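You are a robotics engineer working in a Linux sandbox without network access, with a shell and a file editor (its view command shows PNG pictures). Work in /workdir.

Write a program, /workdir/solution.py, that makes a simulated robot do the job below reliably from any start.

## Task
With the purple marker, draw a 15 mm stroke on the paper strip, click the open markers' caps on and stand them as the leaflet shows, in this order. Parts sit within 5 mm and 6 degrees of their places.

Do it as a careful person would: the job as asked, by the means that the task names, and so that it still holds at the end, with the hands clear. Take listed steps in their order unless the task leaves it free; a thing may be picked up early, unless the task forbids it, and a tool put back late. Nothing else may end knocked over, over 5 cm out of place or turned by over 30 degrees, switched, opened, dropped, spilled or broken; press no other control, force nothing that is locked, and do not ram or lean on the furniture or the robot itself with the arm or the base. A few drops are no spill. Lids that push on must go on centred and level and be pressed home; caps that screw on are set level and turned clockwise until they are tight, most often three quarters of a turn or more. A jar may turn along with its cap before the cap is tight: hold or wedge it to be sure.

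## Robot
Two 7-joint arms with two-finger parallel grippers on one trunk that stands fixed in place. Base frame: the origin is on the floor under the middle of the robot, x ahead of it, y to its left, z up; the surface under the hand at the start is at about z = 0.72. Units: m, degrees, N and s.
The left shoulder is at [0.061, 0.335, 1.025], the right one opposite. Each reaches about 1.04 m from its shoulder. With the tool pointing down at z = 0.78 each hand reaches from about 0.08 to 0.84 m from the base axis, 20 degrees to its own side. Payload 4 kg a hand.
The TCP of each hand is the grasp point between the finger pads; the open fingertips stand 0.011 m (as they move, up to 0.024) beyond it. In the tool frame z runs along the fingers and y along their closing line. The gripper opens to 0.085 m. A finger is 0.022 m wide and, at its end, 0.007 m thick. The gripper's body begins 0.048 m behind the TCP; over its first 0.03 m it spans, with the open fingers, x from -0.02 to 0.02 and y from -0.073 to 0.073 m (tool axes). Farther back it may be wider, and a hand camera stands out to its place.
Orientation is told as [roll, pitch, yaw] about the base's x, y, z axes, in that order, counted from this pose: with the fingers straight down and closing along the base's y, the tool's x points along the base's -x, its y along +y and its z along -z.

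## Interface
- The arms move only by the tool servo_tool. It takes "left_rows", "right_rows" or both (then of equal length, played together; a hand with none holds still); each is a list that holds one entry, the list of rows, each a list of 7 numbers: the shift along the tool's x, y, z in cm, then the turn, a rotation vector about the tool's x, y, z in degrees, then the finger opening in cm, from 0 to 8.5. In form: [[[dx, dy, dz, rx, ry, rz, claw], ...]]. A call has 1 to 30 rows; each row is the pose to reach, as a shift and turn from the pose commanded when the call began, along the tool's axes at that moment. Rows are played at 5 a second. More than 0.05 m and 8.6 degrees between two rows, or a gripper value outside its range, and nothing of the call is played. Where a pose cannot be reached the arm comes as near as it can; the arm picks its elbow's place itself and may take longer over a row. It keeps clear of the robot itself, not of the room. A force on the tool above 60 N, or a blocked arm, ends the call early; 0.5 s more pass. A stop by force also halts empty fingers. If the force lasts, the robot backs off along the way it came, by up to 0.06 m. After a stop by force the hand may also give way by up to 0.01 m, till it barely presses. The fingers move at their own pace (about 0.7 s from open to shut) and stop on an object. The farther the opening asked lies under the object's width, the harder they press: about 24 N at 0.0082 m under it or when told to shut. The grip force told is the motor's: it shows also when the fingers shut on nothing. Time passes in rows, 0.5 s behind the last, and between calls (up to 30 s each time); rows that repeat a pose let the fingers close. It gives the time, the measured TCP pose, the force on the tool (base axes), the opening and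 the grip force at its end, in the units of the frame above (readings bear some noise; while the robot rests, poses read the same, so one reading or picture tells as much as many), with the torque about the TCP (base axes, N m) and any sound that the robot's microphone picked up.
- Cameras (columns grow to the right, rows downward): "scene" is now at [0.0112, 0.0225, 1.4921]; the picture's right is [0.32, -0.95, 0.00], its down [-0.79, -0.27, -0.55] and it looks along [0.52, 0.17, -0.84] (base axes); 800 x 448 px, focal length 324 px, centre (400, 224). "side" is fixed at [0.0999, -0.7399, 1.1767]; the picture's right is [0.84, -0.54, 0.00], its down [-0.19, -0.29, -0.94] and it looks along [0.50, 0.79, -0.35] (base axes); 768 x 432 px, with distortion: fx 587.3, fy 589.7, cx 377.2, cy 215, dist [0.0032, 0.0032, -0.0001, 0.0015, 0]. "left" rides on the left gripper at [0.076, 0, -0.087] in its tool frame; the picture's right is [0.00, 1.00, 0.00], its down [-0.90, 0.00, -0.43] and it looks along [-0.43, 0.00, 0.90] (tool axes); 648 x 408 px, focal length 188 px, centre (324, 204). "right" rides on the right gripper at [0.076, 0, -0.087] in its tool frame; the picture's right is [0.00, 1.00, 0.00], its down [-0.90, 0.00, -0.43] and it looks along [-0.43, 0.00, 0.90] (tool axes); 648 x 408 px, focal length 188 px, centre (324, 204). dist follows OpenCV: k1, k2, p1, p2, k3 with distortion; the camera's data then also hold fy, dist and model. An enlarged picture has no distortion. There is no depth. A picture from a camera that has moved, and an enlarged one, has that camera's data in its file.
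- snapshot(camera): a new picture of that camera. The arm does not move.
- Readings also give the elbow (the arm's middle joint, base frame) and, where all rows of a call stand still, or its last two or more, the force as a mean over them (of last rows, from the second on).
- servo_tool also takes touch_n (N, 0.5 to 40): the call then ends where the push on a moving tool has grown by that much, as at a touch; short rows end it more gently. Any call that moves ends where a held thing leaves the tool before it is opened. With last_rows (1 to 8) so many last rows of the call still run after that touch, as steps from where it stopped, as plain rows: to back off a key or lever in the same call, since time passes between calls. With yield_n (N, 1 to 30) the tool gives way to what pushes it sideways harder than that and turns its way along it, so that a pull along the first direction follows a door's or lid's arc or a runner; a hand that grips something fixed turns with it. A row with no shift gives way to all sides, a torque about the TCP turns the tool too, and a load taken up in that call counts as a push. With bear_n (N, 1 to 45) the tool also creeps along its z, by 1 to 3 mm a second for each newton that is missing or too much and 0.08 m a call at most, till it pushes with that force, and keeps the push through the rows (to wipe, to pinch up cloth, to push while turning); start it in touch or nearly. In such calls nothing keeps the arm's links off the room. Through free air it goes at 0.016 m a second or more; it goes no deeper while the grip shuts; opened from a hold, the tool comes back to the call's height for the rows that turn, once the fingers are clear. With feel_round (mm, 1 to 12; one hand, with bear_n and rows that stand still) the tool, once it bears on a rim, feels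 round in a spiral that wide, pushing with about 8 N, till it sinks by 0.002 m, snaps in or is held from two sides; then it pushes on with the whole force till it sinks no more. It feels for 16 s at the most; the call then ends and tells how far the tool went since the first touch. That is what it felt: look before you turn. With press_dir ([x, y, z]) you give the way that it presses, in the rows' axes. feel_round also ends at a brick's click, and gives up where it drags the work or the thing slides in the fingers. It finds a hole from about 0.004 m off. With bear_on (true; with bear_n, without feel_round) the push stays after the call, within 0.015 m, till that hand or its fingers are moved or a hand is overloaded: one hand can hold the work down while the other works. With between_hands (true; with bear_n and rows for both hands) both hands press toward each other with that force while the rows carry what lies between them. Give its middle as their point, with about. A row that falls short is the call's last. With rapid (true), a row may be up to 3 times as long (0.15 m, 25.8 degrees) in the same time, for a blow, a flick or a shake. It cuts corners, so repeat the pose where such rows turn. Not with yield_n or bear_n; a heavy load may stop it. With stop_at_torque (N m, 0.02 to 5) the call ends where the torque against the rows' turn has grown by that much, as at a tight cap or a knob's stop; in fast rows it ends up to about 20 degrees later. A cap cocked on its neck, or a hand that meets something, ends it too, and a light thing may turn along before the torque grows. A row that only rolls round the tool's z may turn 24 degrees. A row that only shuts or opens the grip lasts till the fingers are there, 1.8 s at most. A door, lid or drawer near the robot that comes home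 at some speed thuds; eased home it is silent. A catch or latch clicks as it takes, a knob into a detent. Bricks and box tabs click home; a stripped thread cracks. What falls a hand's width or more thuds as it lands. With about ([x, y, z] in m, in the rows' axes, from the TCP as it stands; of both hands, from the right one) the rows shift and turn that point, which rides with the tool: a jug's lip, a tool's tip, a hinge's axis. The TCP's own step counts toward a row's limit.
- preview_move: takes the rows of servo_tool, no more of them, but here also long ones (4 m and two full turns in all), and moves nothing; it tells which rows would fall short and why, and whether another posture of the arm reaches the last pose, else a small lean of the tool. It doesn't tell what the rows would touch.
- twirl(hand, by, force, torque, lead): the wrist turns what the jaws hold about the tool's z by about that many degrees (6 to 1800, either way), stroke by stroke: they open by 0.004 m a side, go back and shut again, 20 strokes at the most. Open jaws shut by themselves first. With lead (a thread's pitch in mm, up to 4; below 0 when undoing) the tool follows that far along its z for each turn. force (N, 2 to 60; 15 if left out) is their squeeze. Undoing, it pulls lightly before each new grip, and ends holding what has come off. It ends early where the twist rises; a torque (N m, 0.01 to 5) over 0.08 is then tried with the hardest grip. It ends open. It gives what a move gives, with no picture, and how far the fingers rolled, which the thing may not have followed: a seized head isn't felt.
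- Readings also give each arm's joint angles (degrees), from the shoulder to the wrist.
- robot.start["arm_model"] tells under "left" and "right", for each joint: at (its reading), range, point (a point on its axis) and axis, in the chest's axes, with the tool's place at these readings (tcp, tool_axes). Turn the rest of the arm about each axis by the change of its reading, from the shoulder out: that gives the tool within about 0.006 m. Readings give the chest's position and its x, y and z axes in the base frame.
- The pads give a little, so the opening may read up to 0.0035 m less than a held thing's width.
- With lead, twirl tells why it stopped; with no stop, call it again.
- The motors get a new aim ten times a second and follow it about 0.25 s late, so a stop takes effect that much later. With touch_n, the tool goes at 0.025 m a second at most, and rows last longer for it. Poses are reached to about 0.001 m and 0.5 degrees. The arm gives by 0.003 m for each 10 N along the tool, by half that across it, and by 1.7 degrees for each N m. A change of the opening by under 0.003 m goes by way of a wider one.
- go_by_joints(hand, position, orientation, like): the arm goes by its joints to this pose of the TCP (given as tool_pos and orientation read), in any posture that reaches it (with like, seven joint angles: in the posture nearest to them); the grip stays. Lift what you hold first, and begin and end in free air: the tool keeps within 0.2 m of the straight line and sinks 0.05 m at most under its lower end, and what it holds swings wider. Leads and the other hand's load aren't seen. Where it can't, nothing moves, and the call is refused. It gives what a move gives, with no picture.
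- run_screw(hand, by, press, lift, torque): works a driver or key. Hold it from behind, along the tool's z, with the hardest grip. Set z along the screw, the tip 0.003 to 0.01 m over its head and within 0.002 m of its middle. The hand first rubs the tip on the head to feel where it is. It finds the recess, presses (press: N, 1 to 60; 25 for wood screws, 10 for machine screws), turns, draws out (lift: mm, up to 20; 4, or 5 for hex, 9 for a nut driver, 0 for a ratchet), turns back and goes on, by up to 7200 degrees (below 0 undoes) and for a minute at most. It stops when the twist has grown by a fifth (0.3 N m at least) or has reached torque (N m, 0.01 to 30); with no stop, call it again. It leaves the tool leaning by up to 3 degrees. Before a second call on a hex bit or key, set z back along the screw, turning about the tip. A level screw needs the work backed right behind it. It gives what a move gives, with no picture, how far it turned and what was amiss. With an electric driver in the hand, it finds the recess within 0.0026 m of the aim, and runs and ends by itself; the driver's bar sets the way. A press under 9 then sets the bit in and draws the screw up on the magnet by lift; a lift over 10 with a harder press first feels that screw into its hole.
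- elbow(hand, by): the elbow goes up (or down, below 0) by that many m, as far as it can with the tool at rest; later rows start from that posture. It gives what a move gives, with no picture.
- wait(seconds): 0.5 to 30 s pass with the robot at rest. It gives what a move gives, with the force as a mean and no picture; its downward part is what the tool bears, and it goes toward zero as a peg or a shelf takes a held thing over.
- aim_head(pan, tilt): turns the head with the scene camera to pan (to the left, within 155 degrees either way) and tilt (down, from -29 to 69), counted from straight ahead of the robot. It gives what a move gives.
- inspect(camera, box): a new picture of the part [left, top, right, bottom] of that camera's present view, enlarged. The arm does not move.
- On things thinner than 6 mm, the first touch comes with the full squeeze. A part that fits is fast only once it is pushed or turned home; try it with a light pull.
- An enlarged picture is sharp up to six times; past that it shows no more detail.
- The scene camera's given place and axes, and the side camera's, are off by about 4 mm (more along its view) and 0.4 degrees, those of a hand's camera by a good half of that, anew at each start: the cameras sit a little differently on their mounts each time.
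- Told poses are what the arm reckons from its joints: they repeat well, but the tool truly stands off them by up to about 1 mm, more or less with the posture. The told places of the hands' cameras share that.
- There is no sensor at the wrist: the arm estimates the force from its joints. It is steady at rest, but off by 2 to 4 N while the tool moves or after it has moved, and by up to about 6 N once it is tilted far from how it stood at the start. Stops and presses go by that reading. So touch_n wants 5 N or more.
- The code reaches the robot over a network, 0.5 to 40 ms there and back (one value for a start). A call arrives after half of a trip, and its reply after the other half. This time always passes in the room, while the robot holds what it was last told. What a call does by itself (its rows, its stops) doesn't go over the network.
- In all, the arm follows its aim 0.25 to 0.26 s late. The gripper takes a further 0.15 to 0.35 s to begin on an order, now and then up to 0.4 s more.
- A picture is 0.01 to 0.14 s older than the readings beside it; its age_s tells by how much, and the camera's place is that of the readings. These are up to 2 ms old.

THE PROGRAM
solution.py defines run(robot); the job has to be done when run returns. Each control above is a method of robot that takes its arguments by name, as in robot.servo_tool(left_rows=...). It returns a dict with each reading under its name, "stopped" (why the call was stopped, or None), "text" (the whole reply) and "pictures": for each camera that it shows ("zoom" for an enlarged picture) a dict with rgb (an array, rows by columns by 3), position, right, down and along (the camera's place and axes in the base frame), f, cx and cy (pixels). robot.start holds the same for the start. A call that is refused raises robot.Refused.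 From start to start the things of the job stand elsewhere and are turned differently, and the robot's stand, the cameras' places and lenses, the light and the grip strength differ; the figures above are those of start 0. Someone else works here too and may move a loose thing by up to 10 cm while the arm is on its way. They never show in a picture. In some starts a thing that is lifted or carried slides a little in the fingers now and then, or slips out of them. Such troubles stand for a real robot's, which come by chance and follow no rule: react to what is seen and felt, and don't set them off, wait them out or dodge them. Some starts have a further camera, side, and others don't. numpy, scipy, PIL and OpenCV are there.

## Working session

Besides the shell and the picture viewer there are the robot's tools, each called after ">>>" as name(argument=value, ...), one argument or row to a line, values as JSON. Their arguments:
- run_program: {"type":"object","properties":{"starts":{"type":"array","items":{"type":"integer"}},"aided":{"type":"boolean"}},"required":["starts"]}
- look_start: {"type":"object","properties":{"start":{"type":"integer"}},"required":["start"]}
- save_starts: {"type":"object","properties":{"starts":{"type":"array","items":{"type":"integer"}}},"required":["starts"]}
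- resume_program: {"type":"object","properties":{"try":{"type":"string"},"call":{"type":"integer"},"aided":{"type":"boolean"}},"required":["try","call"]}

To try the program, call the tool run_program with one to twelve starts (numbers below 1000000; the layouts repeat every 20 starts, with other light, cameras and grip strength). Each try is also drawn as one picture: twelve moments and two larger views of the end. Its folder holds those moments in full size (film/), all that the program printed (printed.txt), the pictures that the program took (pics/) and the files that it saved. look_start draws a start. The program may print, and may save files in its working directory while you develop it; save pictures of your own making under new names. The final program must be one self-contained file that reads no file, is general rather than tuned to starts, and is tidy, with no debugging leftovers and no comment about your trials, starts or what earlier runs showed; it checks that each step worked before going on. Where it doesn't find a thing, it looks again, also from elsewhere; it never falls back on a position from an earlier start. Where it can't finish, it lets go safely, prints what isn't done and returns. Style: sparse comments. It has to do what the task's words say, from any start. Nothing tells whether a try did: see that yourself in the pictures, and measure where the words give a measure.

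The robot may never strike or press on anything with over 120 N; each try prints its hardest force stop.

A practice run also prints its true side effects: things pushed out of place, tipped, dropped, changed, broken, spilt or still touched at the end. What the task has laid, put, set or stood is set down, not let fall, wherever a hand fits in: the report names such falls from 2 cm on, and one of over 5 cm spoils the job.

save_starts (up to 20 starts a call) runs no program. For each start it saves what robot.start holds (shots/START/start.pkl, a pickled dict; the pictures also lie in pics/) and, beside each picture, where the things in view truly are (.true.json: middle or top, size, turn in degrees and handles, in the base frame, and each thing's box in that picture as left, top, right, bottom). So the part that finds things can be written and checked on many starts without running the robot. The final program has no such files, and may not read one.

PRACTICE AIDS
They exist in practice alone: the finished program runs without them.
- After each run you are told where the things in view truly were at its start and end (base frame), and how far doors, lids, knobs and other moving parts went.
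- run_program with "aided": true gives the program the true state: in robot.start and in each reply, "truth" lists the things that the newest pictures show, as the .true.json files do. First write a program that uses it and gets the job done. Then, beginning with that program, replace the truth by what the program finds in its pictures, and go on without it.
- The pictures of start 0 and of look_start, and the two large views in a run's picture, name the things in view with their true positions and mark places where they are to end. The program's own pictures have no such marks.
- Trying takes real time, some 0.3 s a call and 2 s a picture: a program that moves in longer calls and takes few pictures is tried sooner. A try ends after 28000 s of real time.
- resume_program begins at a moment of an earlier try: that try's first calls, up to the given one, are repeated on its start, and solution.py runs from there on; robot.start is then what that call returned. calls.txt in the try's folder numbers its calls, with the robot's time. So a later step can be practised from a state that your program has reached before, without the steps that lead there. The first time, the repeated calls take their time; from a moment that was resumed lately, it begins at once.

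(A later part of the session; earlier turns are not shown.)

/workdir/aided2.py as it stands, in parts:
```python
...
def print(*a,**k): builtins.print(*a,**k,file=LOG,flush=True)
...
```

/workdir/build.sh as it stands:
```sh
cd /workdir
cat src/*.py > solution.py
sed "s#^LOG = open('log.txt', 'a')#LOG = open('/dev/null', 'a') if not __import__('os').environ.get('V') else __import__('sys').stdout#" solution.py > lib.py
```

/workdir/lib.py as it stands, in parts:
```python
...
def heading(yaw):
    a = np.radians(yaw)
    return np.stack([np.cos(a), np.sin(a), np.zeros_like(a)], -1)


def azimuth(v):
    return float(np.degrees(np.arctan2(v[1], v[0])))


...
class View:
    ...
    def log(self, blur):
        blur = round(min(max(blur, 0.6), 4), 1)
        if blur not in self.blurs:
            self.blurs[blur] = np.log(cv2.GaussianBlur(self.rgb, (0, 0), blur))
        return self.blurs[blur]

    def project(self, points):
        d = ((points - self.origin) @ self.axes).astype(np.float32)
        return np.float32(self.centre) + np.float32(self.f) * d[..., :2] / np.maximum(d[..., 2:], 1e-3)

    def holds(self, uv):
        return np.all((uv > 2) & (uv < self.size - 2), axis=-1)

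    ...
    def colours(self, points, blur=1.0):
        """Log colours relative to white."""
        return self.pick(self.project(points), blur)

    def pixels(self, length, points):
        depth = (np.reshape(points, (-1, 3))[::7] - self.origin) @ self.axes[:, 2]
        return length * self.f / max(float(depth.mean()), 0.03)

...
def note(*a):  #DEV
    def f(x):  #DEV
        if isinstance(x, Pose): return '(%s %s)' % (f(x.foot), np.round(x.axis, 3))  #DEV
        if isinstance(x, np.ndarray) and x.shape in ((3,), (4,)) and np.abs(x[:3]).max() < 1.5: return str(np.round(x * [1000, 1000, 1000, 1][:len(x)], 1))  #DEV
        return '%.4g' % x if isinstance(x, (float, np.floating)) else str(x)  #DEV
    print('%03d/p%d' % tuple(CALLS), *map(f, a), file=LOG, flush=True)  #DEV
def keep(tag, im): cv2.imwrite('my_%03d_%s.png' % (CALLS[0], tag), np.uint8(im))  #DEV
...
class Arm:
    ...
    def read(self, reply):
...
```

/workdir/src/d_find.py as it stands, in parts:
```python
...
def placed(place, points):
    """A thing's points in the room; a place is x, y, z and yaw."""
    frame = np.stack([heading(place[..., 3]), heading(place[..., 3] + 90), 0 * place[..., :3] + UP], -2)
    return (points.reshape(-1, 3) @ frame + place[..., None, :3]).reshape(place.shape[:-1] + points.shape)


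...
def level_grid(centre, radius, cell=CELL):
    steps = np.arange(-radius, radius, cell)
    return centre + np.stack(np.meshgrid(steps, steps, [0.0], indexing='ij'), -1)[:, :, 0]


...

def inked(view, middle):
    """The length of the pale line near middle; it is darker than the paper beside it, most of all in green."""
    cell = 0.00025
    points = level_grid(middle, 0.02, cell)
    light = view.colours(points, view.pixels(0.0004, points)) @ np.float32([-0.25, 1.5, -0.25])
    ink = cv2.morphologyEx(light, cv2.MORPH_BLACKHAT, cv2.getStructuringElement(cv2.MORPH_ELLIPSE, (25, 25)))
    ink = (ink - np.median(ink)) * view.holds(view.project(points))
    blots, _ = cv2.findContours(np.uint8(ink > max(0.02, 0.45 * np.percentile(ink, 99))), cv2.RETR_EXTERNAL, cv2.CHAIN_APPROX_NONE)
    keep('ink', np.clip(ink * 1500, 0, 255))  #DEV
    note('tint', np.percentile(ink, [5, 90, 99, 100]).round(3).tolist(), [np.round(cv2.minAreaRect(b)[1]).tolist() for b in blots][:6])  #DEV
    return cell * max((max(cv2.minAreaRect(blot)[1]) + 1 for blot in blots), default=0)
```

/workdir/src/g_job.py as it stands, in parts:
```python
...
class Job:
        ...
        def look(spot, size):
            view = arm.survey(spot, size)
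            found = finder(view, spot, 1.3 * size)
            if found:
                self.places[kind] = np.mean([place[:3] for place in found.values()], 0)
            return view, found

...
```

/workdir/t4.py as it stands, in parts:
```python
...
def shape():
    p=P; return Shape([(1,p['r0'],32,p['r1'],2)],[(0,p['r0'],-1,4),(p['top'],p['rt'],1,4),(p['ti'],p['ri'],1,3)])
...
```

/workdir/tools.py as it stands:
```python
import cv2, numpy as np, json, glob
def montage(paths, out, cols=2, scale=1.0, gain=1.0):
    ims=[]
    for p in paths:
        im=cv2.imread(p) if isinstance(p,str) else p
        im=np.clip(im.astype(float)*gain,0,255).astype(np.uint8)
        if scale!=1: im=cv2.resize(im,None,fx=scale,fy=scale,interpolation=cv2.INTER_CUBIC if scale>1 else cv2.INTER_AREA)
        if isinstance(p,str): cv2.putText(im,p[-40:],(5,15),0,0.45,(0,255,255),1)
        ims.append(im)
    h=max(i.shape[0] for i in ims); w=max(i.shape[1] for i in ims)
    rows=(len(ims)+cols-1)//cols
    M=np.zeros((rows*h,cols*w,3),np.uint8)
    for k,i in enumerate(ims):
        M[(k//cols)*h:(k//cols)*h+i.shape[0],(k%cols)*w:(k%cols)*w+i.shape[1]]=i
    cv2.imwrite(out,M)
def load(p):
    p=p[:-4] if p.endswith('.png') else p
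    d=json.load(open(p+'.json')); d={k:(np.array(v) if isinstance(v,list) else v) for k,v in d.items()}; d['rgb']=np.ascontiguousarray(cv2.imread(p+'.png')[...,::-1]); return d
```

```bash
cd /workdir && cat src/f_arm.py
```

```text
HIGH = TABLE + 0.3


class Arm:
    """One arm with its hand camera; tcp and axes are the pose that it has been told."""

    def __init__(self, robot, name, yaw, rest, shoulder):
        self.robot, self.name, self.rest, self.shoulder = robot, name, np.array(rest), np.array(shoulder)
        self.ahead, self.lean = heading(yaw), facing(yaw, -20)
        self.mount, self.white = np.zeros(3), np.ones(3)
        self.tcp, self.axes, self.claw = np.zeros(3), np.eye(3), 0.085
        self.grip = None
        self.read(robot.start)

    def read(self, reply):
        self.reply, self.gap = reply, reply[self.name + '_finger_gap']
        tcp = np.array(reply[self.name + '_tool_pos'])
        axes = Rotation.from_euler('xyz', reply[self.name + '_orientation'], degrees=True).as_matrix() @ TOOL_DOWN
        off = max(np.linalg.norm(tcp - self.tcp), 0.13 * np.abs(axes - self.axes).max())
        self.arrived = not reply.get('stopped') and off < 0.01
        if not self.arrived or off > 0.004:
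            self.tcp, self.axes = tcp, axes

    def sense(self):
        self.read(self.robot.wait(seconds=0.5))

    def holding(self):
        return self.claw == 0 and 0.0135 < self.gap < 0.018

    def held(self):
        return in_room(self.grip, self.tcp, self.axes)

    def pose_for(self, along, point, axes, axis=UP):
        """The tool pose near axes that lines the held thing up with axis and puts one of its points there."""
        axes = swing(axes @ self.grip.axis, axis) @ axes
        return point - axes @ (self.grip.foot + along * self.grip.axis), axes

    def reaches(self, tcp, axes):
        """Whether the arm can travel to this pose."""
        return np.linalg.norm(at_height(tcp, HIGH) - 0.28 * axes[:, 2] - self.shoulder) < 0.71

    def follow(self, stops, step=0.04, hold=0, **options):
        """Go straight through stops, each a TCP with tool axes; False if the last one is not reached."""
        rows, tcp, axes = [], self.tcp, self.axes
        for to, to_axes in stops:
            turn = Rotation.from_matrix(axes.T @ to_axes).as_rotvec()
            count = int(max(np.linalg.norm(to - tcp) / step, np.linalg.norm(turn) / 0.14)) + 1
            rows += [(tcp + k * (to - tcp), axes @ Rotation.from_rotvec(k * turn).as_matrix()) for k in np.arange(1, count + 1) / count]
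            tcp, axes = to, to_axes
        rows += rows[-1:] * hold
        for first in range(0, len(rows), 30):
            part = rows[first:first + 30]
            try:
                reply = self.robot.servo_tool(**options, **{self.name + '_rows': [[
                    [*(100 * self.axes.T @ (tcp - self.tcp)).tolist(),
                     *Rotation.from_matrix(self.axes.T @ axes).as_rotvec(degrees=True).tolist(), 100 * self.claw]
                    for tcp, axes in part]]})
            except self.robot.Refused as refusal:
                raise Setback(f'a move of the {self.name} arm was refused: {refusal}')
            self.tcp, self.axes = part[-1]
            self.read(reply)
            if self.grip is not None and not self.holding():
                raise Setback(f'the {self.name} hand lost its load')
            if not self.arrived:
                note(self.name, 'not arrived', self.tcp - part[-1][0], reply[self.name + '_joint angles'] if not reply['stopped'] else '')  #DEV
                return False
        return True

    def go(self, *stops, **options):
        if not self.follow(stops, **options):
            raise Setback(f'the {self.name} arm did not get there: {self.reply["stopped"] or "out of reach"}')

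    def travel(self, tcp, axes):
        """Up, across and down."""
        level = max(self.tcp[2], tcp[2], HIGH)
        self.go((at_height(self.tcp, level), self.axes), (at_height(tcp, level), axes), (tcp, axes))

    def park(self):
        self.travel(self.rest, self.lean)

    def jaws(self, claw):
        self.claw, self.grip = claw, None
        self.follow([(self.tcp, self.axes)], hold=2)

    def take(self, thing):
        """Shut the fingers on a thing whose pose is known."""
        opening = self.claw
        self.jaws(0)
        note(self.name, 'gap', self.gap)  #DEV
        if not self.holding():
            self.jaws(opening)
            raise Setback(f'the {self.name} fingers missed')
        self.grip = Pose((thing.foot - self.tcp) @ self.axes * [1, 0, 1], unit(thing.axis @ self.axes * [1, 0, 1]))

    def look(self, points, margin):
        """A picture, enlarged around points."""
        seen = ((np.reshape(points, (-1, 3)) - self.tcp) @ self.axes - CAMERA_AT) @ CAMERA_AXES
        whole, depth = self.robot.start['pictures'][self.name], np.maximum(seen[:, 2:], 0.03)
        size = np.array(whole['rgb'].shape[1::-1])
        low = (size / 2 + whole['f'] * (seen[:, :2] - margin) / depth).min(0)
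        high = (size / 2 + whole['f'] * (seen[:, :2] + margin) / depth).max(0)
        half = size / 2 * np.clip(((high - low) / size).max(), 1 / 5, 1)
        middle = np.clip((low + high) / 2, half, size - half)
        reply = self.robot.inspect(camera=self.name, box=[int(v) for v in (*(middle - half), *(middle + half))])
        view = View(reply['pictures']['zoom'], self.mount, self.white)
        self.tcp, self.axes = view.tcp, view.tool
        return view

    def survey(self, spot, radius):
        self.travel(at_height(spot - 0.11 * self.ahead, HIGH), self.lean)
        return self.look(at_height(spot, TABLE + 0.03), radius)

    def prepare(self, like):
        """Take a posture that reaches the whole job, then calibrate the camera on its own pads and on the table."""
        orientation = Rotation.from_matrix(facing(0) @ TOOL_DOWN).as_euler('xyz', degrees=True).tolist()
        self.read(self.robot.go_by_joints(hand=self.name, position=(self.rest + [0.08, 0, 0.04]).tolist(), orientation=orientation, like=like))
        tries = []
        for ahead in (0.2, 0.15, 0.25):
            self.travel(self.rest + [ahead, 0, 0], facing(0, -40))
            tries.append(fit_mount(self.look(self.tcp + np.outer([-0.05, 0.05], self.axes[:, 1]), 0.012), self.claw))
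            note(self.name, 'mount', *tries[-1])  #DEV
            if tries[-1][1] > 0.55:
                break
        self.mount = max(tries, key=lambda pair: pair[1])[0]
        self.white = self.survey(self.rest + 0.11 * self.ahead, 0.18).white_of_table()
        note(self.name, 'white', self.white.tolist(), 'mount', self.mount.tolist())  #DEV
```

```bash
cd /workdir && sed -n 1,330p src/g_job.py
```

```text
MEETING = np.array([0.55, 0.07, TABLE + 0.3])
OFFERING = facing(65, -90)
# Where each kind of thing is looked for first, and the radius of a close look.
REGIONS = {'stand': ((0.58, 0.1), 0.14), 'paper': ((0.65, 0), 0.18), 'marker': ((0.54, -0.22), 0.11), 'cap': ((0.54, 0.38), 0.09)}
STROKE, INK_WIDTH = 0.015, 0.0018


def apart(these, those):
    """The least distance between two sets of points, seen from above."""
    return np.linalg.norm(these[:, None, :2] - those[:, :2], axis=-1).min()


def square(centre, size):
    return [centre + [x * size, y * size, 0] for x, y in ((0, 0), (1, 1), (1, -1), (-1, 1), (-1, -1))]


class Job:
    def __init__(self, robot):
        self.robot = robot
        self.left = Arm(robot, 'left', -25, (0.44, 0.38, HIGH), (0.061, 0.335, 1.025))
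        self.right = Arm(robot, 'right', 0, (0.44, -0.24, HIGH), (0.061, -0.335, 1.025))
        self.places = {}
        self.stand = Stand()
        self.open = list(PAINT)
        self.drawn = False
        self.capped = False

    def seek(self, arm, kind, finder, name):
        """Where a thing is now: look where its kind was last seen, then more widely, then from elsewhere."""
        def look(spot, size):
            view = arm.survey(spot, size)
            found = finder(view, spot, 1.3 * size)
            if found:
                self.places[kind] = np.mean([place[:3] for place in found.values()], 0)
            return view, found

        region, radius = REGIONS[kind]
        views = [(self.places[kind], radius), (self.places[kind], 0.2)] if kind in self.places else []
        for spot, size in views + [(spot, 0.2) for spot in square(np.array([*region, TABLE]), 0.11)]:
            view, found = look(spot, size)
            if found and (size > radius or np.linalg.norm((self.places[kind] - spot)[:2]) > 0.04):
                view, found = look(self.places[kind], radius)
            if name in found:
                return view, found[name]
        raise Setback(f'{kind} not found')

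    def seek_stand(self):
        return self.seek(self.left, 'stand', self.stand.find, 'stand')

    def read_dots(self):
        view, place = self.seek_stand()
        dots = placed(place, DOTS)
        colours = view.colours(dots, view.pixels(0.001, dots))
        holes = named(list(range(len(DOTS))), colours, DOT_PAINT, 0.8)
        note('dots', holes, [round(float(unlike(colours[k], DOT_PAINT[n])), 2) for n, k in holes.items()])  #DEV
        self.left.park()
        if len(holes) < len(PAINT):
            raise Setback('the dots on the stand are not clear')
        self.stand.holes = holes

    def take_marker(self, name):
        arm = self.right
        arm.claw = 0.021
        _, place = self.seek(arm, 'marker', partial(find_markers, names=self.open), name)
        arm.travel(place[:3] - 0.008 * heading(place[3]) + 0.062 * UP, facing(place[3]))
        view = arm.look(place[:3] + np.outer([-0.07, 0.07], heading(place[3])), 0.01)
        place, score = fit_lying(view, MARKER, place, [3, 3, 0, 2])
        marker = lying(place, MARKER.length)
        colour = nib_paint(view, marker)
        note(name, 'marker close', place, score, likest(colour, NIB_PAINT), unlike(colour, NIB_PAINT[name]))  #DEV
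        if score < 0.55 or likest(colour, {other: NIB_PAINT[other] for other in self.open}) != name:
            raise Setback(f'the {name} marker is not where it was')
        self.slot = at_height(place - 0.008 * np.append(marker.axis, 0), place[2] + 0.015), facing(place[3])
        arm.go((self.slot[0] + 0.03 * UP, self.slot[1]))
        arm.go(self.slot, step=0.01, touch_n=10)
        arm.take(marker)
        arm.park()

    def take_cap(self, name):
        arm = self.left
        arm.claw = 0.028
        _, foot = self.seek(arm, 'cap', partial(find_caps, names=self.open), name)
        reach = 0.024 * UP - arm.lean @ PADS
        arm.travel(foot + reach + 0.05 * UP, arm.lean)
        view = arm.look(foot + CAP.length * UP, 0.04)
        foot, score = fit_upright(view, CAP, foot, 5)
        colour = top_paint(view, foot + CAP.length * UP)
        note(name, 'cap close', foot, score, roundness(view, foot + CAP.length * UP, 0.0008), likest(colour, CAP_PAINT), unlike(colour, CAP_PAINT[name]))  #DEV
        if score < 0.33 or not is_cap(colour, name):
            raise Setback(f'the {name} cap is not where it was')
        self.peg = foot + reach, arm.lean
        arm.go((self.peg[0] + 0.035 * UP, arm.lean))
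        arm.go(self.peg, step=0.01, touch_n=10)
        arm.take(Pose(foot, UP))
        arm.go((arm.tcp + 0.03 * UP, arm.lean), step=0.01)
        arm.park()

    def plan_stroke(self):
        """The stroke's middle and direction, the marker's lean, and a spot to hold the strip if the stand leaves one free."""
        left, right = self.left, self.right
        _, place = self.seek_stand()
        view, paper = self.seek(left, 'paper', find_paper, 'paper')
        stand = placed(place, lines(CORNERS, np.roll(CORNERS, 1, 0), 12)).reshape(-1, 3)
        patch = np.array([(x, y, 0) for x in np.linspace(-1, 1, 9) for y in (-1, 0, 1)])

        def bare(spot, size):
            return paper_likeness(view, placed(np.append(spot, paper[3]), patch * [size, 0.01, 0])).min() > 0.3

        spots = placed(paper, np.array([[(x, y, 0) for x in np.arange(-0.13, 0.131, 0.01)] for y in (0.02, 0.005, -0.01, -0.022)]))
        holds = [spot for spot in np.vstack(spots) if bare(spot, 0.008) and apart(spot[None], stand) > 0.042 and left.reaches(spot, left.lean)]
        options = []
        for middle, lean in itertools.product([spot for spot in np.vstack(spots[:2]) if bare(spot, 0.025)], (-85, -100, -115, -130)):
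            hand = middle + np.outer(np.linspace(-0.07, 0.16, 24), heading(lean))
            room = apart(hand[:15], stand)
            if room > 0.025 and right.reaches(middle - 0.04 * heading(lean), facing(lean, 45)):
                free = [spot for spot in holds if spot[0] < middle[0] and apart(hand, spot + np.outer([-0.09, -0.04, 0, 0.05], left.ahead)) > 0.1]
                hold = min(free, key=lambda spot: np.linalg.norm(spot - middle), default=None)
                span = 0.5 if hold is None else np.linalg.norm(hold - middle)
                merit = min(room, 0.04) - 0.1 * span + 0.3 * (middle - paper[:3]) @ heading(paper[3] + 90) - 1e-4 * abs(lean + 100)
                options.append((merit, middle, lean, hold))
        if not options:
            raise Setback('no free place on the paper')
        _, middle, lean, hold = max(options, key=lambda option: option[0])
        way = heading(paper[3])
        note('stroke', middle, lean, 'hold', hold, len(options), len(holds))  #DEV
        # The stroke leads away from what holds the strip, so that the strip stays taut.
        return middle, way * np.sign((middle - (place[:3] if hold is None else hold)) @ way), facing(lean, 45), hold

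    def hold_paper(self, spot):
        arm = self.left
        arm.claw = 0
        tcp = spot - arm.lean @ FINGERTIPS
        arm.travel(tcp + 0.04 * UP, arm.lean)
        arm.follow([(tcp + 0.006 * UP, arm.lean)], step=0.005, touch_n=8)
        arm.follow([(arm.tcp, arm.axes)], hold=8, bear_n=7, bear_on=True, press_dir=(-UP @ arm.axes).tolist())
        note('hold', np.array(arm.reply['left_tool_pos']) - tcp, arm.reply['left_contact_force'])  #DEV

    def draw(self):
        arm = self.right
        middle, way, axes, hold = self.plan_stroke()
        if hold is None:
            self.left.park()
        else:
            self.hold_paper(hold)

        def nib_at(point):
            return arm.pose_for(MARKER.length, point, axes, axes[:, 0])

        start, travel = middle - STROKE / 2 * way, STROKE + 0.001
        arm.travel(*nib_at(start + 0.09 * UP))
        arm.go(nib_at(start + 0.035 * UP), step=0.01, touch_n=8)
        if paper_likeness(arm.look(middle, 0.03), middle + np.outer(np.linspace(-0.015, 0.015, 7), way)).mean() < 0.5:
            raise Setback('the paper is not where it was')
        for press in (0.0006, 0.001, 0.002, 0.003):
            if arm.follow([nib_at(start + 0.012 * UP)], step=0.003, touch_n=6) and arm.follow([nib_at(start - 0.012 * UP)], step=0.001, touch_n=5):
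                raise Setback('the nib does not meet the paper')
            down = arm.tcp - press * UP
            end = down + travel * way
            note('touch', arm.tcp - nib_at(start)[0], arm.reply['right_contact_force'], arm.reply['left_contact_force'])  #DEV
            arm.go(*[(tcp, arm.axes) for tcp in (down, end, end, end + 0.011 * UP)], nib_at(start + 0.035 * UP), step=0.006)
            length = inked(arm.look(middle, 0.03), middle) - INK_WIDTH
            note('drawn', press, length)  #DEV
            self.drawn = length > STROKE - 0.0005
            if self.drawn:
                arm.park()
                return self.left.park()
            if length > 0.7 * STROKE:
                travel += min(STROKE + 0.0005 - length, 0.002)
        raise Setback('the stroke is too short')

    def click(self):
        """Bring cap and nib together, measure both grips with both cameras and push till the cap snaps."""
        left, right = self.left, self.right
        waiting = MEETING + 0.02 * UP - 0.015 * left.ahead
        right.travel(*right.pose_for(MARKER.length, MEETING, OFFERING))
        left.travel(*left.pose_for(0, waiting, left.lean))
        for _ in range(4):
            above = left.look([waiting + 0.036 * UP, MEETING - 0.04 * UP], 0.012)
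            beside = right.look([waiting + 0.02 * UP - 0.007 * left.ahead, MEETING - 0.13 * UP], 0.012)
            right.grip, marker_score = fit_grip(right.grip, [0.002, 0.0015, 0.0004, 1.5], [6, 3, 0, 9], MARKER, beside, MARKER_TOP, above)
            left.grip, cap_score = fit_grip(left.grip, [0.002, 0.0015, 0.0004, 3], [5, 4, 0, 5], CAP, above, CAP_MOUTH, beside)
            note('meet', right.grip, marker_score, left.grip, cap_score)  #DEV
            if min(marker_score, cap_score) < 0.33:
                raise Setback('cap or marker do not show in the fingers')
            offer, wait = right.pose_for(MARKER.length, MEETING, OFFERING), left.pose_for(0, waiting, left.lean)
            if max(np.linalg.norm(offer[0] - right.tcp), np.linalg.norm(wait[0] - left.tcp)) < 0.003:
                break
            left.go((left.tcp + 0.015 * UP, left.axes))
            right.go(offer)
            left.go(wait)
        marker = right.held()
        nib = marker.foot + MARKER.length * marker.axis
        left.go(left.pose_for(0, nib + 0.008 * marker.axis, left.lean, marker.axis), hold=1)
        left.follow([left.pose_for(0, nib - 0.038 * marker.axis, left.lean, marker.axis)], step=0.005, touch_n=14)
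        note('click', left.held().foot - nib, left.reply.get('heard'), left.reply['left_contact_force'])  #DEV
        if 'snap' not in str(left.reply.get('heard')):
            left.go((left.tcp + (0.02 + (nib - left.held().foot) @ marker.axis) * marker.axis, left.axes), step=0.005)
            raise Setback('the cap did not click on')
        self.capped = True
        left.grip = Pose(left.grip.foot - (CAPPED.length - CAP.length) * left.grip.axis, left.grip.axis)
        right.jaws(0.04)
        right.go((right.tcp - 0.08 * right.axes[:, 2], right.axes))
        right.park()
        left.sense()

    def insert(self, name):
        arm = self.left
        _, place = self.seek_stand()
        hole = self.stand.hole(place, name)
        arm.travel(*arm.pose_for(0, hole + (STANDING + 0.015) * UP, arm.lean))
        for _ in range(6):
            if not arm.follow([arm.pose_for(0, hole + 0.012 * UP, arm.lean)], step=0.01, touch_n=6):
                if arm.held().foot[2] > hole[2] + 0.03:
                    raise Setback('something is in the way of the hole')
                arm.go((arm.tcp + 0.015 * UP, arm.axes))
            view = arm.look([hole, hole + 0.15 * UP], 0.022)
            place, stand_score = self.stand.fit(view, place)
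            arm.grip, score = fit_grip(arm.grip, [0.002, 0.0015, 0.0004, 0.6], [4, 2, 0, 12], CAPPED, view)
            hole = self.stand.hole(place, name)
            off = arm.held().foot - hole
            note(name, 'hole', place, stand_score, self.stand.agrees(view, place), arm.grip, score, 'off', off)  #DEV
            if stand_score < 0.4 or self.stand.agrees(view, place) < 0.3 or score < 0.33:
                raise Setback('the marker and its hole do not show')
            if np.linalg.norm(off[:2]) < 0.003:
                arm.go(arm.pose_for(0, hole + 0.006 * UP, arm.lean), hold=1, touch_n=10)
                arm.follow([arm.pose_for(0, hole - (HOLE_DEPTH - 0.003) * UP, arm.lean)], step=0.008, touch_n=6)
                depth = hole[2] - arm.held().foot[2]
                note('depth', depth, arm.reply['left_contact_force'])  #DEV
                if depth > HOLE_DEPTH - 0.01:
                    break
                arm.go((arm.tcp + (depth + 0.012) * UP, arm.axes), step=0.01)
        else:
            raise Setback('the marker does not go into its hole')
        arm.jaws(0.026)
        arm.go((arm.tcp + 0.06 * UP, arm.axes), step=0.015)
        if not self.stands(arm.look(hole + STANDING * UP, 0.04), place, name):
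            raise Setback('the marker does not stand in its hole')
        arm.park()

    def stands(self, view, place, name):
        rim = self.stand.hole(place, name) + (STANDING - CAP.length) * UP
        foot, score = fit_upright(view, CAP, rim, 4)
        colour = top_paint(view, foot + CAP.length * UP)
        note(name, 'stands', foot - rim, score, likest(colour, CAP_PAINT))  #DEV
        return score > 0.28 and is_cap(colour, name)

    def regroup(self):
        """See what each hand still holds and take both out of the way."""
        for arm in (self.left, self.right):
            arm.sense()
            if not arm.holding():
                arm.grip = None
            arm.park()

    def finish(self, name):
        self.capped = False
        for _ in range(6):
            try:
                if not self.stand.holes:
                    self.read_dots()
                if not self.drawn:
                    if self.right.grip is None:
                        self.take_marker(name)
                    self.draw()
                    if STOP == 'draw': raise SystemExit  #DEV
                if not self.capped:
                    if self.left.grip is None:
                        self.take_cap(name)
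                    if self.right.grip is None:
                        self.take_marker(name)
                    self.click()
                if self.left.grip is None:
                    break
                self.insert(name)
                self.open.remove(name)
                return self.stand.stood.append(name)
            except Setback as setback:
                print(f'{name}: {setback}; looking again')
                note('SETBACK', name, setback)  #DEV
                self.regroup()
        raise Setback(f'giving up on the {name} marker')


def run(robot):
    robot = Counted(robot)  #DEV
    job = Job(robot)
    try:
        job.left.prepare([0, 30, 0, 70, 0, 80, 0])
        job.right.prepare([20, 30, 10, 70, 0, 80, 0])
        for name in PAINT:
            job.finish(name)
        view, place = job.seek_stand()
        print([job.stands(view, place, name) for name in PAINT])
        job.left.park()
    except SystemExit: pass  #DEV
    except Setback as setback:
        print(setback)
```

```bash
cd /workdir && cat t20.py rv.py lg.py && ls runs && ls runs/021_start211 && cat runs/021_start211/printed.txt | head -50
```

```text
from rv import *
import lib
ims=[]
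lib.keep=lambda t,im: ims.append(cv2.cvtColor(np.ascontiguousarray(np.uint8(im).T[::-1]),cv2.COLOR_GRAY2BGR))
lib.note=lambda *a: print(a[1],len(a[2]),end=' ')
for d in sorted(glob.glob('runs/01[89]_*')+glob.glob('runs/021_*')):
    r=Run(d); m=re.search(r'stroke \[(.*?)\]',r.log)
    mid=np.array(m.group(1).split(),float)/1000
    m=re.search(r'/p(\d+) drawn \S+ (\S+)',r.log)
    if m: print(d[5:],round((inked(r(int(m.group(1)),'right'),mid)-0.0018)*1000,1),'was',round(float(m.group(2))*1000,1))
montage(ims,'tmp/a.png',8,0.8)
# run viewer: Run('016_start113')(k, 'left') -> View of k-th zoom picture; CLI: python3 rv.py run cols scale k k k
from lib import *
from tools import *
from dd import show
import re,sys,time
class Run:
    def __init__(s,name):
        s.dir=sorted(glob.glob(f'runs/{name}*'))[-1] if not name.startswith('runs') else name; s.P=sorted(glob.glob(s.dir+'/pics/*zoom.png'),key=lambda p:int(p.split('/')[-1].split('_')[0]))
        s.log=open(s.dir+'/log.txt').read(); s.cal={m[0]:(eval(m[2]),eval(m[1])) for m in re.findall(r'(left|right) white (\[.*?\]) mount (\[.*?\])',s.log)}
    def __call__(s,k,arm='left'): return View(load(s.P[k]),*s.cal.get(arm,()))
if __name__=='__main__':
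    r=Run(sys.argv[1]); montage([show(r(int(k)),None,1,k) for k in sys.argv[4:]],'tmp/a.png',int(sys.argv[2]),float(sys.argv[3]))
# summary of logs: python3 lg.py 021
import sys,glob,re
for d in sorted(glob.glob(f'runs/{sys.argv[1]}*')):
    L=open(d+'/log.txt').read()
    f=lambda p:[float(x) for x in re.findall(p,L)]
    mn=lambda x:round(min(x),2) if x else None
    print(d[-3:],'drawn',[round(x*1000,1) for x in f(r'drawn \S+ (\S+)')],'mount',[round(x,2) for x in f(r'mount \[.*?\] (\S+)\n')],'mclose',mn(f(r'marker close \[.*?\] (\S+)')),'cclose',mn(f(r'cap close \[.*?\] (\S+)')),
      'meet',mn(f(r'meet \(.*?\) (\S+)')),mn(f(r'meet \(.*?\) \S+ \(.*?\) (\S+)')),'hole',mn(f(r'hole \[.*?\] (\S+)')),mn(f(r'hole \[.*?\] \S+ (\S+)')),mn(f(r'hole \[.*?\] \S+ \S+ \(.*?\) (\S+)')),
      'depth',[int(x*1000) for x in f(r' depth (\S+)') if x<0.035],'stands',mn(f(r'stands \[.*?\] (\S+)')),'setbacks',L.count('SETBACK'))
002_start0
003_start0
004_start0
005_start0
006_start0
007_start20
007_start21
007_start22
008_start10
008_start11
008_start13
008_start14
008_start16
008_start19
008_start3
008_start4
008_start6
008_start8
009_start14
010_start14
011_start14
012_start100
012_start101
012_start102
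012_start103
012_start104
012_start105
012_start106
012_start107
013_start101
013_start103
014_start108
014_start109
014_start110
014_start111
014_start112
014_start113
014_start115
014_start116
014_start117
014_start118
014_start119
015_start113
016_start113
017_start106
017_start113
018_start200
018_start201
018_start202
018_start203
018_start204
018_start205
018_start206
018_start207
018_start208
018_start209
019_start201
019_start203
019_start204
019_start205
019_start206
019_start209
020_start204
020_start205
021_start210
021_start211
021_start212
021_start213
021_start214
021_start215
021_start216
021_start217
021_start218
021_start219
calls.txt
film
film.png
log.txt
my_041_ink.png
my_045_ink.png
pics
printed.txt
solution.py
[np.True_, np.True_, np.True_, np.True_, np.True_, np.True_, np.True_, np.True_]
```

View /workdir/start0/pics/000_scene.png

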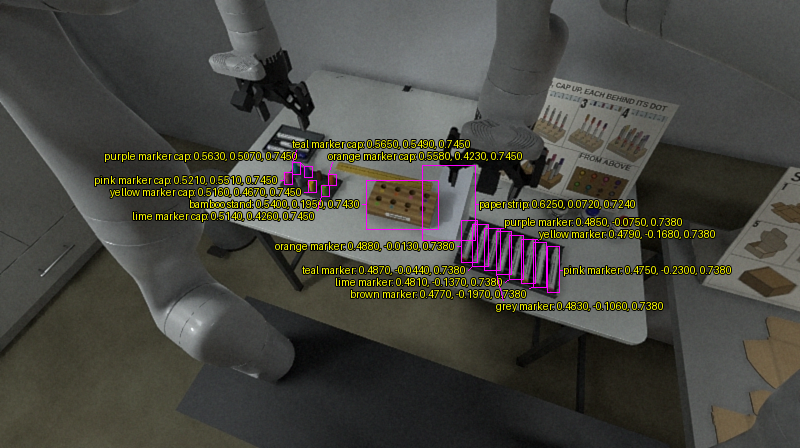

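```bash
cd /workdir && python3 - <<'E'
s=open('src/d_find.py').read()
i=s.index('def inked(')
s=s[:i]+'''def inked(view, middle, way):
    """The length of the pale line near middle; it is darker than the paper beside it, most of all in green."""
    cell = 0.00025
    points = placed(np.append(middle, azimuth(way)), level_grid(np.zeros(3), 0.024, cell))
    light = view.colours(points, view.pixels(0.0004, points)) @ np.float32([-0.25, 1.5, -0.25])
    ink = cv2.morphologyEx(light, cv2.MORPH_BLACKHAT, cv2.getStructuringElement(cv2.MORPH_ELLIPSE, (25, 25)))
    ink = ((ink - np.median(ink)) * view.holds(view.project(points)))[24:-24, 60:-60]
    blots, _ = cv2.findContours(np.uint8(ink > max(0.02, 0.45 * np.percentile(ink, 97))), cv2.RETR_EXTERNAL, cv2.CHAIN_APPROX_NONE)
    keep('ink', np.clip(ink * 1500, 0, 255))  #DEV
    note('tint', np.percentile(ink, [5, 90, 97, 100]).round(3).tolist(), [np.round(cv2.minAreaRect(b)[1]).tolist() for b in blots][:6])  #DEV
    inner = [blot for blot in blots if blot.min() > 0 and np.all(blot.max(0) < np.array(ink.shape[::-1]) - 1)]
    return cell * max((max(cv2.minAreaRect(blot)[1]) + 1 for blot in inner), default=0)
'''
open('src/d_find.py','w').write(s)
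s=open('src/g_job.py').read()
s=s.replace("inked(arm.look(middle, 0.03), middle)","inked(arm.look(middle, 0.03), middle, way)")
open('src/g_job.py','w').write(s)
s=open('t20.py').read()
s=s.replace("mid)-0.0018","mid,heading(float(re.search(r'paper \\[\\s*\\S+\\s+\\S+\\s+\\S+\\s+(\\S+?)\\s*\\]',r.log).group(1))))-0.0018").replace("8,0.8)","8,1.2)")
open('t20.py','w').write(s)
E
sh build.sh && python3 t20.py
```

```text
[-0.002, 0.012, 0.086, 0.182] 1 018_start200 15.5 was 15.5
[-0.005, 0.014, 0.099, 0.225] 1 018_start201 15.5 was 15.7
[-0.002, 0.009, 0.094, 0.166] 1 018_start202 15.2 was 14.9
[-0.003, 0.008, 0.083, 0.169] 1 018_start203 16.5 was 16.2
[-0.005, 0.01, 0.078, 0.231] 1 018_start205 10.9 was 8.9
[-0.002, 0.005, 0.067, 0.154] 2 018_start206 12.8 was 12.4
[-0.001, 0.008, 0.073, 0.175] 1 018_start208 13.8 was 13.4
[-0.002, 0.007, 0.072, 0.167] 2 018_start209 10.3 was 3.7
[-0.005, 0.011, 0.1, 0.302] 1 019_start201 15.8 was 15.7
[-0.004, 0.007, 0.087, 0.147] 1 019_start204 -1.8 was 17.9
[-0.006, 0.013, 0.104, 0.17] 1 019_start205 16.5 was 16.4
[-0.002, 0.005, 0.079, 0.161] 1 019_start206 15.2 was 14.9
[-0.001, 0.006, 0.083, 0.18] 1 019_start209 15.4 was 15.1
[-0.004, 0.014, 0.099, 0.2] 1 021_start210 16.9 was 16.7
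[-0.005, 0.013, 0.055, 0.13] 1 021_start211 16.5 was -1.3
[-0.003, 0.013, 0.09, 0.151] 1 021_start212 17.0 was 16.7
[-0.005, 0.01, 0.086, 0.181] 1 021_start213 15.8 was 15.7
[-0.002, 0.007, 0.065, 0.181] 1 021_start214 16.7 was 0.2
[-0.004, 0.009, 0.084, 0.177] 1 021_start215 15.3 was 14.9
[-0.007, 0.012, 0.097, 0.154] 1 021_start216 17.1 was 16.8
[-0.002, 0.008, 0.092, 0.172] 1 021_start217 15.5 was 15.2
[-0.003, 0.01, 0.065, 0.153] 1 021_start218 16.0 was 15.2
[-0.004, 0.008, 0.07, 0.134] 1 021_start219 15.6 was 15.3
```

View /workdir/tmp/a.png

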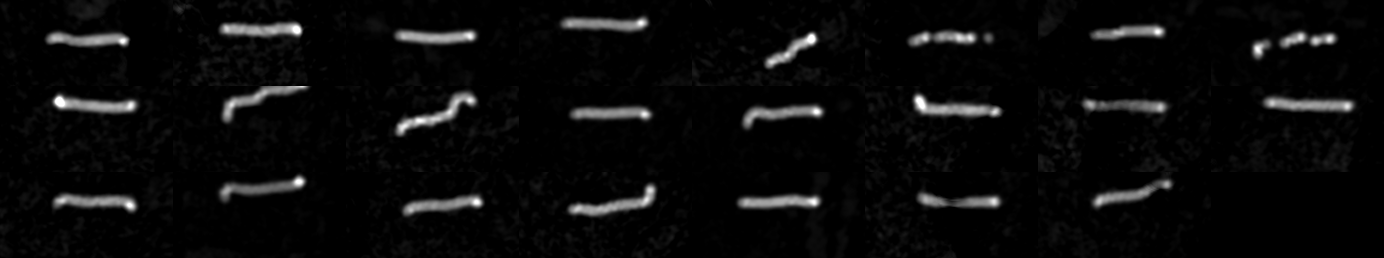

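```bash
cd /workdir && sed -i 's/\[24:-24, 60:-60\]/[24:-24, 48:-48]/; s/np.percentile(ink, 97))/np.percentile(ink, 98))/; s/\[5, 90, 97, 100\]/[5, 90, 98, 100]/' src/d_find.py && sh build.sh && python3 t20.py | awk '{print $6,$7,$9}' | tr '\n' ';'; echo; python3 - <<'E'
import re,glob,numpy as np
for d in sorted(glob.glob('runs/021*')+glob.glob('runs/018*')):
    L=open(d+'/log.txt').read()
    out=[]
    for m in re.finditer(r'meet \(\[(.*?)\] \[(.*?)\]\) \S+ \(\[(.*?)\] \[(.*?)\]\)',L):
        a=[np.array(x.split(),float) for x in m.groups()]
        out.append('%.0f/%.0f %.0f/%.0f'%(a[0][0],np.degrees(np.arcsin(a[1][2])),a[2][2],np.degrees(np.arctan2(a[3][0],-a[3][2]))))
    print(d[-3:],' | '.join(out))
E
sed -n 1,75p runs/021_start212/log.txt | cut -c1-220
```

```text
018_start200 15.5 15.5;018_start201 15.5 15.7;018_start202 15.2 14.9;018_start203 16.5 16.2;018_start205 10.9 8.9;018_start206 12.5 12.4;018_start208 13.7 13.4;018_start209 4.4 3.7;019_start201 15.8 15.7;019_start204 18.0 17.9;019_start205 16.3 16.4;019_start206 15.2 14.9;019_start209 15.4 15.1;021_start210 16.9 16.7;021_start211 16.5 -1.3;021_start212 17.0 16.7;021_start213 15.7 15.7;021_start214 16.7 0.2;021_start215 15.1 14.9;021_start216 17.1 16.8;021_start217 15.5 15.2;021_start218 15.8 15.2;021_start219 15.5 15.3;
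200 -58/-1 36/20 | -58/-0 37/20 | -58/0 36/21 | -59/0 36/20 | -58/-0 36/21 | -58/0 36/20 | -59/-0 37/20 | -58/-1 37/20
201 -59/-0 37/21
202 -57/0 37/20 | -59/0 36/20 | -58/0 36/20 | -58/0 37/19 | -58/-0 35/20 | -58/0 36/21 | -58/0 36/20 | -58/0 36/20 | -59/0 36/20
203 -58/-0 37/20
204 
205 
206 -57/-0 37/20 | -58/1 36/20 | -58/0 36/21 | -58/1 37/19 | -58/0 37/20 | -58/-0 37/20 | -58/-0 37/20 | -60/0 36/20 | -60/-0 37/20 | -58/-0 36/20 | -58/-0 36/20
207 
208 -57/-2 36/21
209 -58/-0 36/20
210 -58/-5 36/20 | -59/-0 36/21 | -58/-1 37/20 | -58/-1 37/20 | -58/-0 38/20 | -59/-0 36/20 | -58/-0 36/20 | -59/-0 36/20
211 -58/0 36/20 | -59/0 36/20 | -58/-1 37/20 | -58/-1 36/21 | -59/-0 37/20 | -59/-0 37/21 | -59/-0 37/21 | -59/1 37/19
212 -59/-1 36/20 | -58/-0 36/20 | -58/0 36/20 | -59/-0 36/20 | -59/-0 37/20 | -59/-1 36/20 | -58/-0 36/20 | -58/0 37/20
213 -58/0 39/14 | -59/-0 39/18 | -58/0 40/17 | -58/1 36/20 | -58/1 36/20 | -58/1 36/20 | -59/-0 36/20 | -58/1 37/20 | -58/1 36/20
214 -59/0 35/20 | -60/0 35/21 | -59/-0 35/21 | -58/-1 36/20 | -59/-0 36/18 | -58/-0 35/21 | -58/-1 36/21 | -60/-0 36/20 | -60/-0 36/21 | -58/-0 35/21 | -58/-0 36/19
215 -57/-0 37/19 | -57/-1 36/20 | -59/-0 39/19 | -59/0 39/18 | -58/0 38/19 | -57/-0 37/21 | -58/-0 37/19 | -58/0 38/19 | -58/0 36/21 | -59/0 37/20 | -59/0 37/20 | -58/0 36/20
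216 -58/-0 36/20 | -58/-0 36/20 | -58/1 37/15 | -59/-0 36/19 | -59/-1 36/20 | -60/0 36/19 | -58/0 36/20 | -58/-0 36/19 | -58/0 36/19 | -58/0 37/20 | -59/-0 37/19 | -59/0 36/19
217 -59/1 38/21 | -59/1 36/21 | -58/0 37/21 | -58/0 36/20 | -59/-0 36/20 | -58/0 38/16 | -58/-0 37/20 | -58/0 36/20 | -58/0 37/20
218 -58/-0 35/21 | -59/-0 36/20 | -58/0 36/21 | -58/0 38/17 | -57/0 37/18 | -58/0 36/21 | -58/0 35/21 | -58/0 35/20 | -58/0 35/21
219 -58/2 37/20 | -59/-0 37/20 | -59/0 37/20 | -58/0 38/20 | -58/2 37/19 | -58/-0 37/19 | -58/-0 37/20 | -58/0 37/20 | -58/0 36/20
003/p0 left mount [-0.7  2.4  2.7] 0.6435
005/p1 left white [1.003154574132492, 1.0164473684210527, 0.9807692307692307] mount [-0.0007489991681180665, 0.0024389199244013644, 0.0027374997417785683]
008/p2 right mount [-0.1 -0.6 -0.7] 0.7043
010/p3 right white [1.0027855153203342, 1.0158730158730158, 0.9820971867007672] mount [-0.00014658568654374681, -0.0006338209470111282, -0.000717003741122491]
012/p4 empty stand [644.6 211.8 766.   73.1] [0.63, 0.52, 0.49, 0.42]
014/p5 empty stand [644.7 211.9 765.6  73.4] [0.64, 0.47, 0.43, 0.36, 0.47, 0.36, 0.47, 0.34, 0.38, 0.39, 0.33, 0.29, 0.34, 0.28]
014/p5 dots {'purple': 0, 'yellow': 3, 'orange': 2, 'pink': 1, 'lime': 7, 'teal': 6, 'brown': 5, 'grey': 4} [0.12, 0.47, 0.25, 0.11, 0.24, 0.43, 0.15, 0.08]
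017/p6  marker [547.7 -68.4 738.8   0.4] 0.8 purple 0.17
017/p6  marker [547.7 -37.2 738.6   0.6] 0.8 teal 0.33
017/p6  marker [ 548.4 -161.3  738.8    0.5] 0.8 yellow 0.51
017/p6  marker [548.  -99.2 738.8   0.4] 0.8 grey 0.06
017/p6  marker [ 548.3 -130.2  738.3    0.5] 0.79 lime 0.25
017/p6  marker [ 548.6 -223.2  738.5    0.2] 0.78 pink 0.15
017/p6  marker [ 548.4 -190.6  738.5    0.3] 0.74 brown 0.21
017/p6  marker [547.3  -6.6 739.    0.7] 0.77 brown 0.35
019/p7  marker [548.2 -37.4 739.3   0.4] 0.8 teal 0.18
019/p7  marker [548.9 -99.  738.5   0.4] 0.8 grey 0.08
019/p7  marker [548.3 -68.3 739.3   0.5] 0.79 purple 0.07
019/p7  marker [ 549.1 -161.   738.6    0.4] 0.79 yellow 0.12
019/p7  marker [548.1  -6.4 739.6   0.4] 0.79 orange 0.21
019/p7  marker [ 548.9 -130.1  738.2    0.4] 0.75 lime 0.06
019/p7  marker [ 549.3 -222.7  738.5    0.3] 0.73 pink 0.06
019/p7  marker [ 549.3 -190.3  738.5    0.3] 0.72 brown 0.09
021/p8 purple marker close [548.8 -69.1 738.4   0.3] 0.7361 purple 0.04507
024/p8 right gap 0.0151
027/p9 stand [644.5 211.8 765.8  73.6] 0.6405 0.583
029/p10 paper [678.  70. 721.   0.] 0.9006
031/p11 paper [678.  70. 721.   0.] 0.9233
031/p11 stroke [708.  90. 721.] -100 hold [548.  90. 721.] 41 73
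034/p11 hold [0.5 0.  3. ] [-1.0, -0.2, 7.0]
039/p12   >> servo_tool t 77.5 stopped in row 18 (right hand): the force on the tool changed by as much as was asked; the commanded pose now lies on the row's line, as far along as the tool got None
039/p12 right not arrived [-0.   0.2 11.5] 
039/p12 touch [-0.   0.2 -0.5] [3.7, 1.1, 2.1] [-0.5, -1.4, 6.8]
041/p13 tint [-0.006, 0.006, 0.069, 0.115] [[9.0, 73.0]]
041/p13 drawn 0.0006 0.01674
045/p14 purple cap [0.46, 0.4, 0.24] [590.1 515.7 728. ]
045/p14 yellow cap [0.68, 0.05] [546.  474.2 728. ]
045/p14 orange cap [0.57, 0.19] [590.4 432.  728. ]
045/p14 pink cap [0.44] [545.4 556.9 728. ]
045/p14 lime cap [0.55] [546.  431.9 728. ]
045/p14 teal cap [0.5, 0.17, 0.25] [589.6 557.9 728. ]
045/p14 brown cap [0.48, 0.38, 0.35] [589.8 474.  728. ]
045/p14 grey cap [0.46, 0.48, 0.41, 0.38] [688.5 549.  728. ]
047/p15 purple cap [0.41] [590.4 516.2 728. ]
047/p15 yellow cap [0.61] [545.8 474.  728. ]
047/p15 orange cap [0.57] [590.5 432.1 728. ]
047/p15 pink cap [0.49] [545.4 558.6 728. ]
047/p15 lime cap [0.54] [546.2 431.9 728. ]
047/p15 teal cap [0.51] [590.1 557.9 728. ]
047/p15 brown cap [0.46, 0.35] [590.5 474.1 728. ]
047/p15 grey cap [0.44, 0.3, 0.3, 0.24] [545.7 515.8 728. ]
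049/p16 purple cap close [588.9 515.8 728. ] 0.5349 0.616 purple 0.07367
052/p16 left gap 0.0164
058/p18 meet ([-58.9  -0.2  16.9] [ 1.     0.    -0.013]) 0.5297 ([-9.4  0.  36.2] [ 0.347  0.    -0.938]) 0.6186
060/p18   >> servo_tool t 120.6 None snap
060/p18 click [  0.2  -0.2 -31. ] snap [-1.7, 1.0, 11.1]
066/p19 stand [644.6 211.7 765.8  73.5] 0.6379 0.6022
069/p20 purple hole [644.8 211.9 764.7  73.4] 0.6594 0.7135 ([-46.2   0.7 137.1] [ 0.343  0.    -0.939]) 0.5335 off [-0.7 -0.1  9.5]
071/p20 depth 0.0355 [-0.1, -0.1, 0.9]
074/p21 purple stands [-1.9 -0.3  0. ] 0.5421 purple
077/p22 yellow cap [0.62] [546.2 473.8 728. ]
077/p22 orange cap [0.57] [590.4 432.2 728. ]
077/p22 pink cap [0.46] [545.5 558.3 728. ]
077/p22 lime cap [0.52] [546.  431.6 728. ]
077/p22 teal cap [0.5] [589.9 558.1 728. ]
077/p22 brown cap [0.47, 0.35, 0.35] [590.4 473.9 728. ]
077/p22 grey cap [0.46, 0.28, 0.31, 0.27] [545.7 516.2 728. ]
079/p23 yellow cap close [545.  473.6 728. ] 0.6368 0.7362 yellow 0.4183
082/p23 left gap 0.0164
086/p24  marker [547.9 -37.9 739.3   0.4] 0.8 teal 0.18
086/p24  marker [ 548.8 -161.4  738.7    0.4] 0.79 yellow 0.1
086/p24  marker [547.8  -6.8 739.3   0.4] 0.79 orange 0.18
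086/p24  marker [548.5 -99.5 738.5   0.3] 0.78 grey 0.06
086/p24  marker [ 548.7 -130.5  738.3    0.4] 0.75 lime 0.05
086/p24  marker [ 549.1 -223.2  738.5    0.2] 0.73 pink 0.05
```

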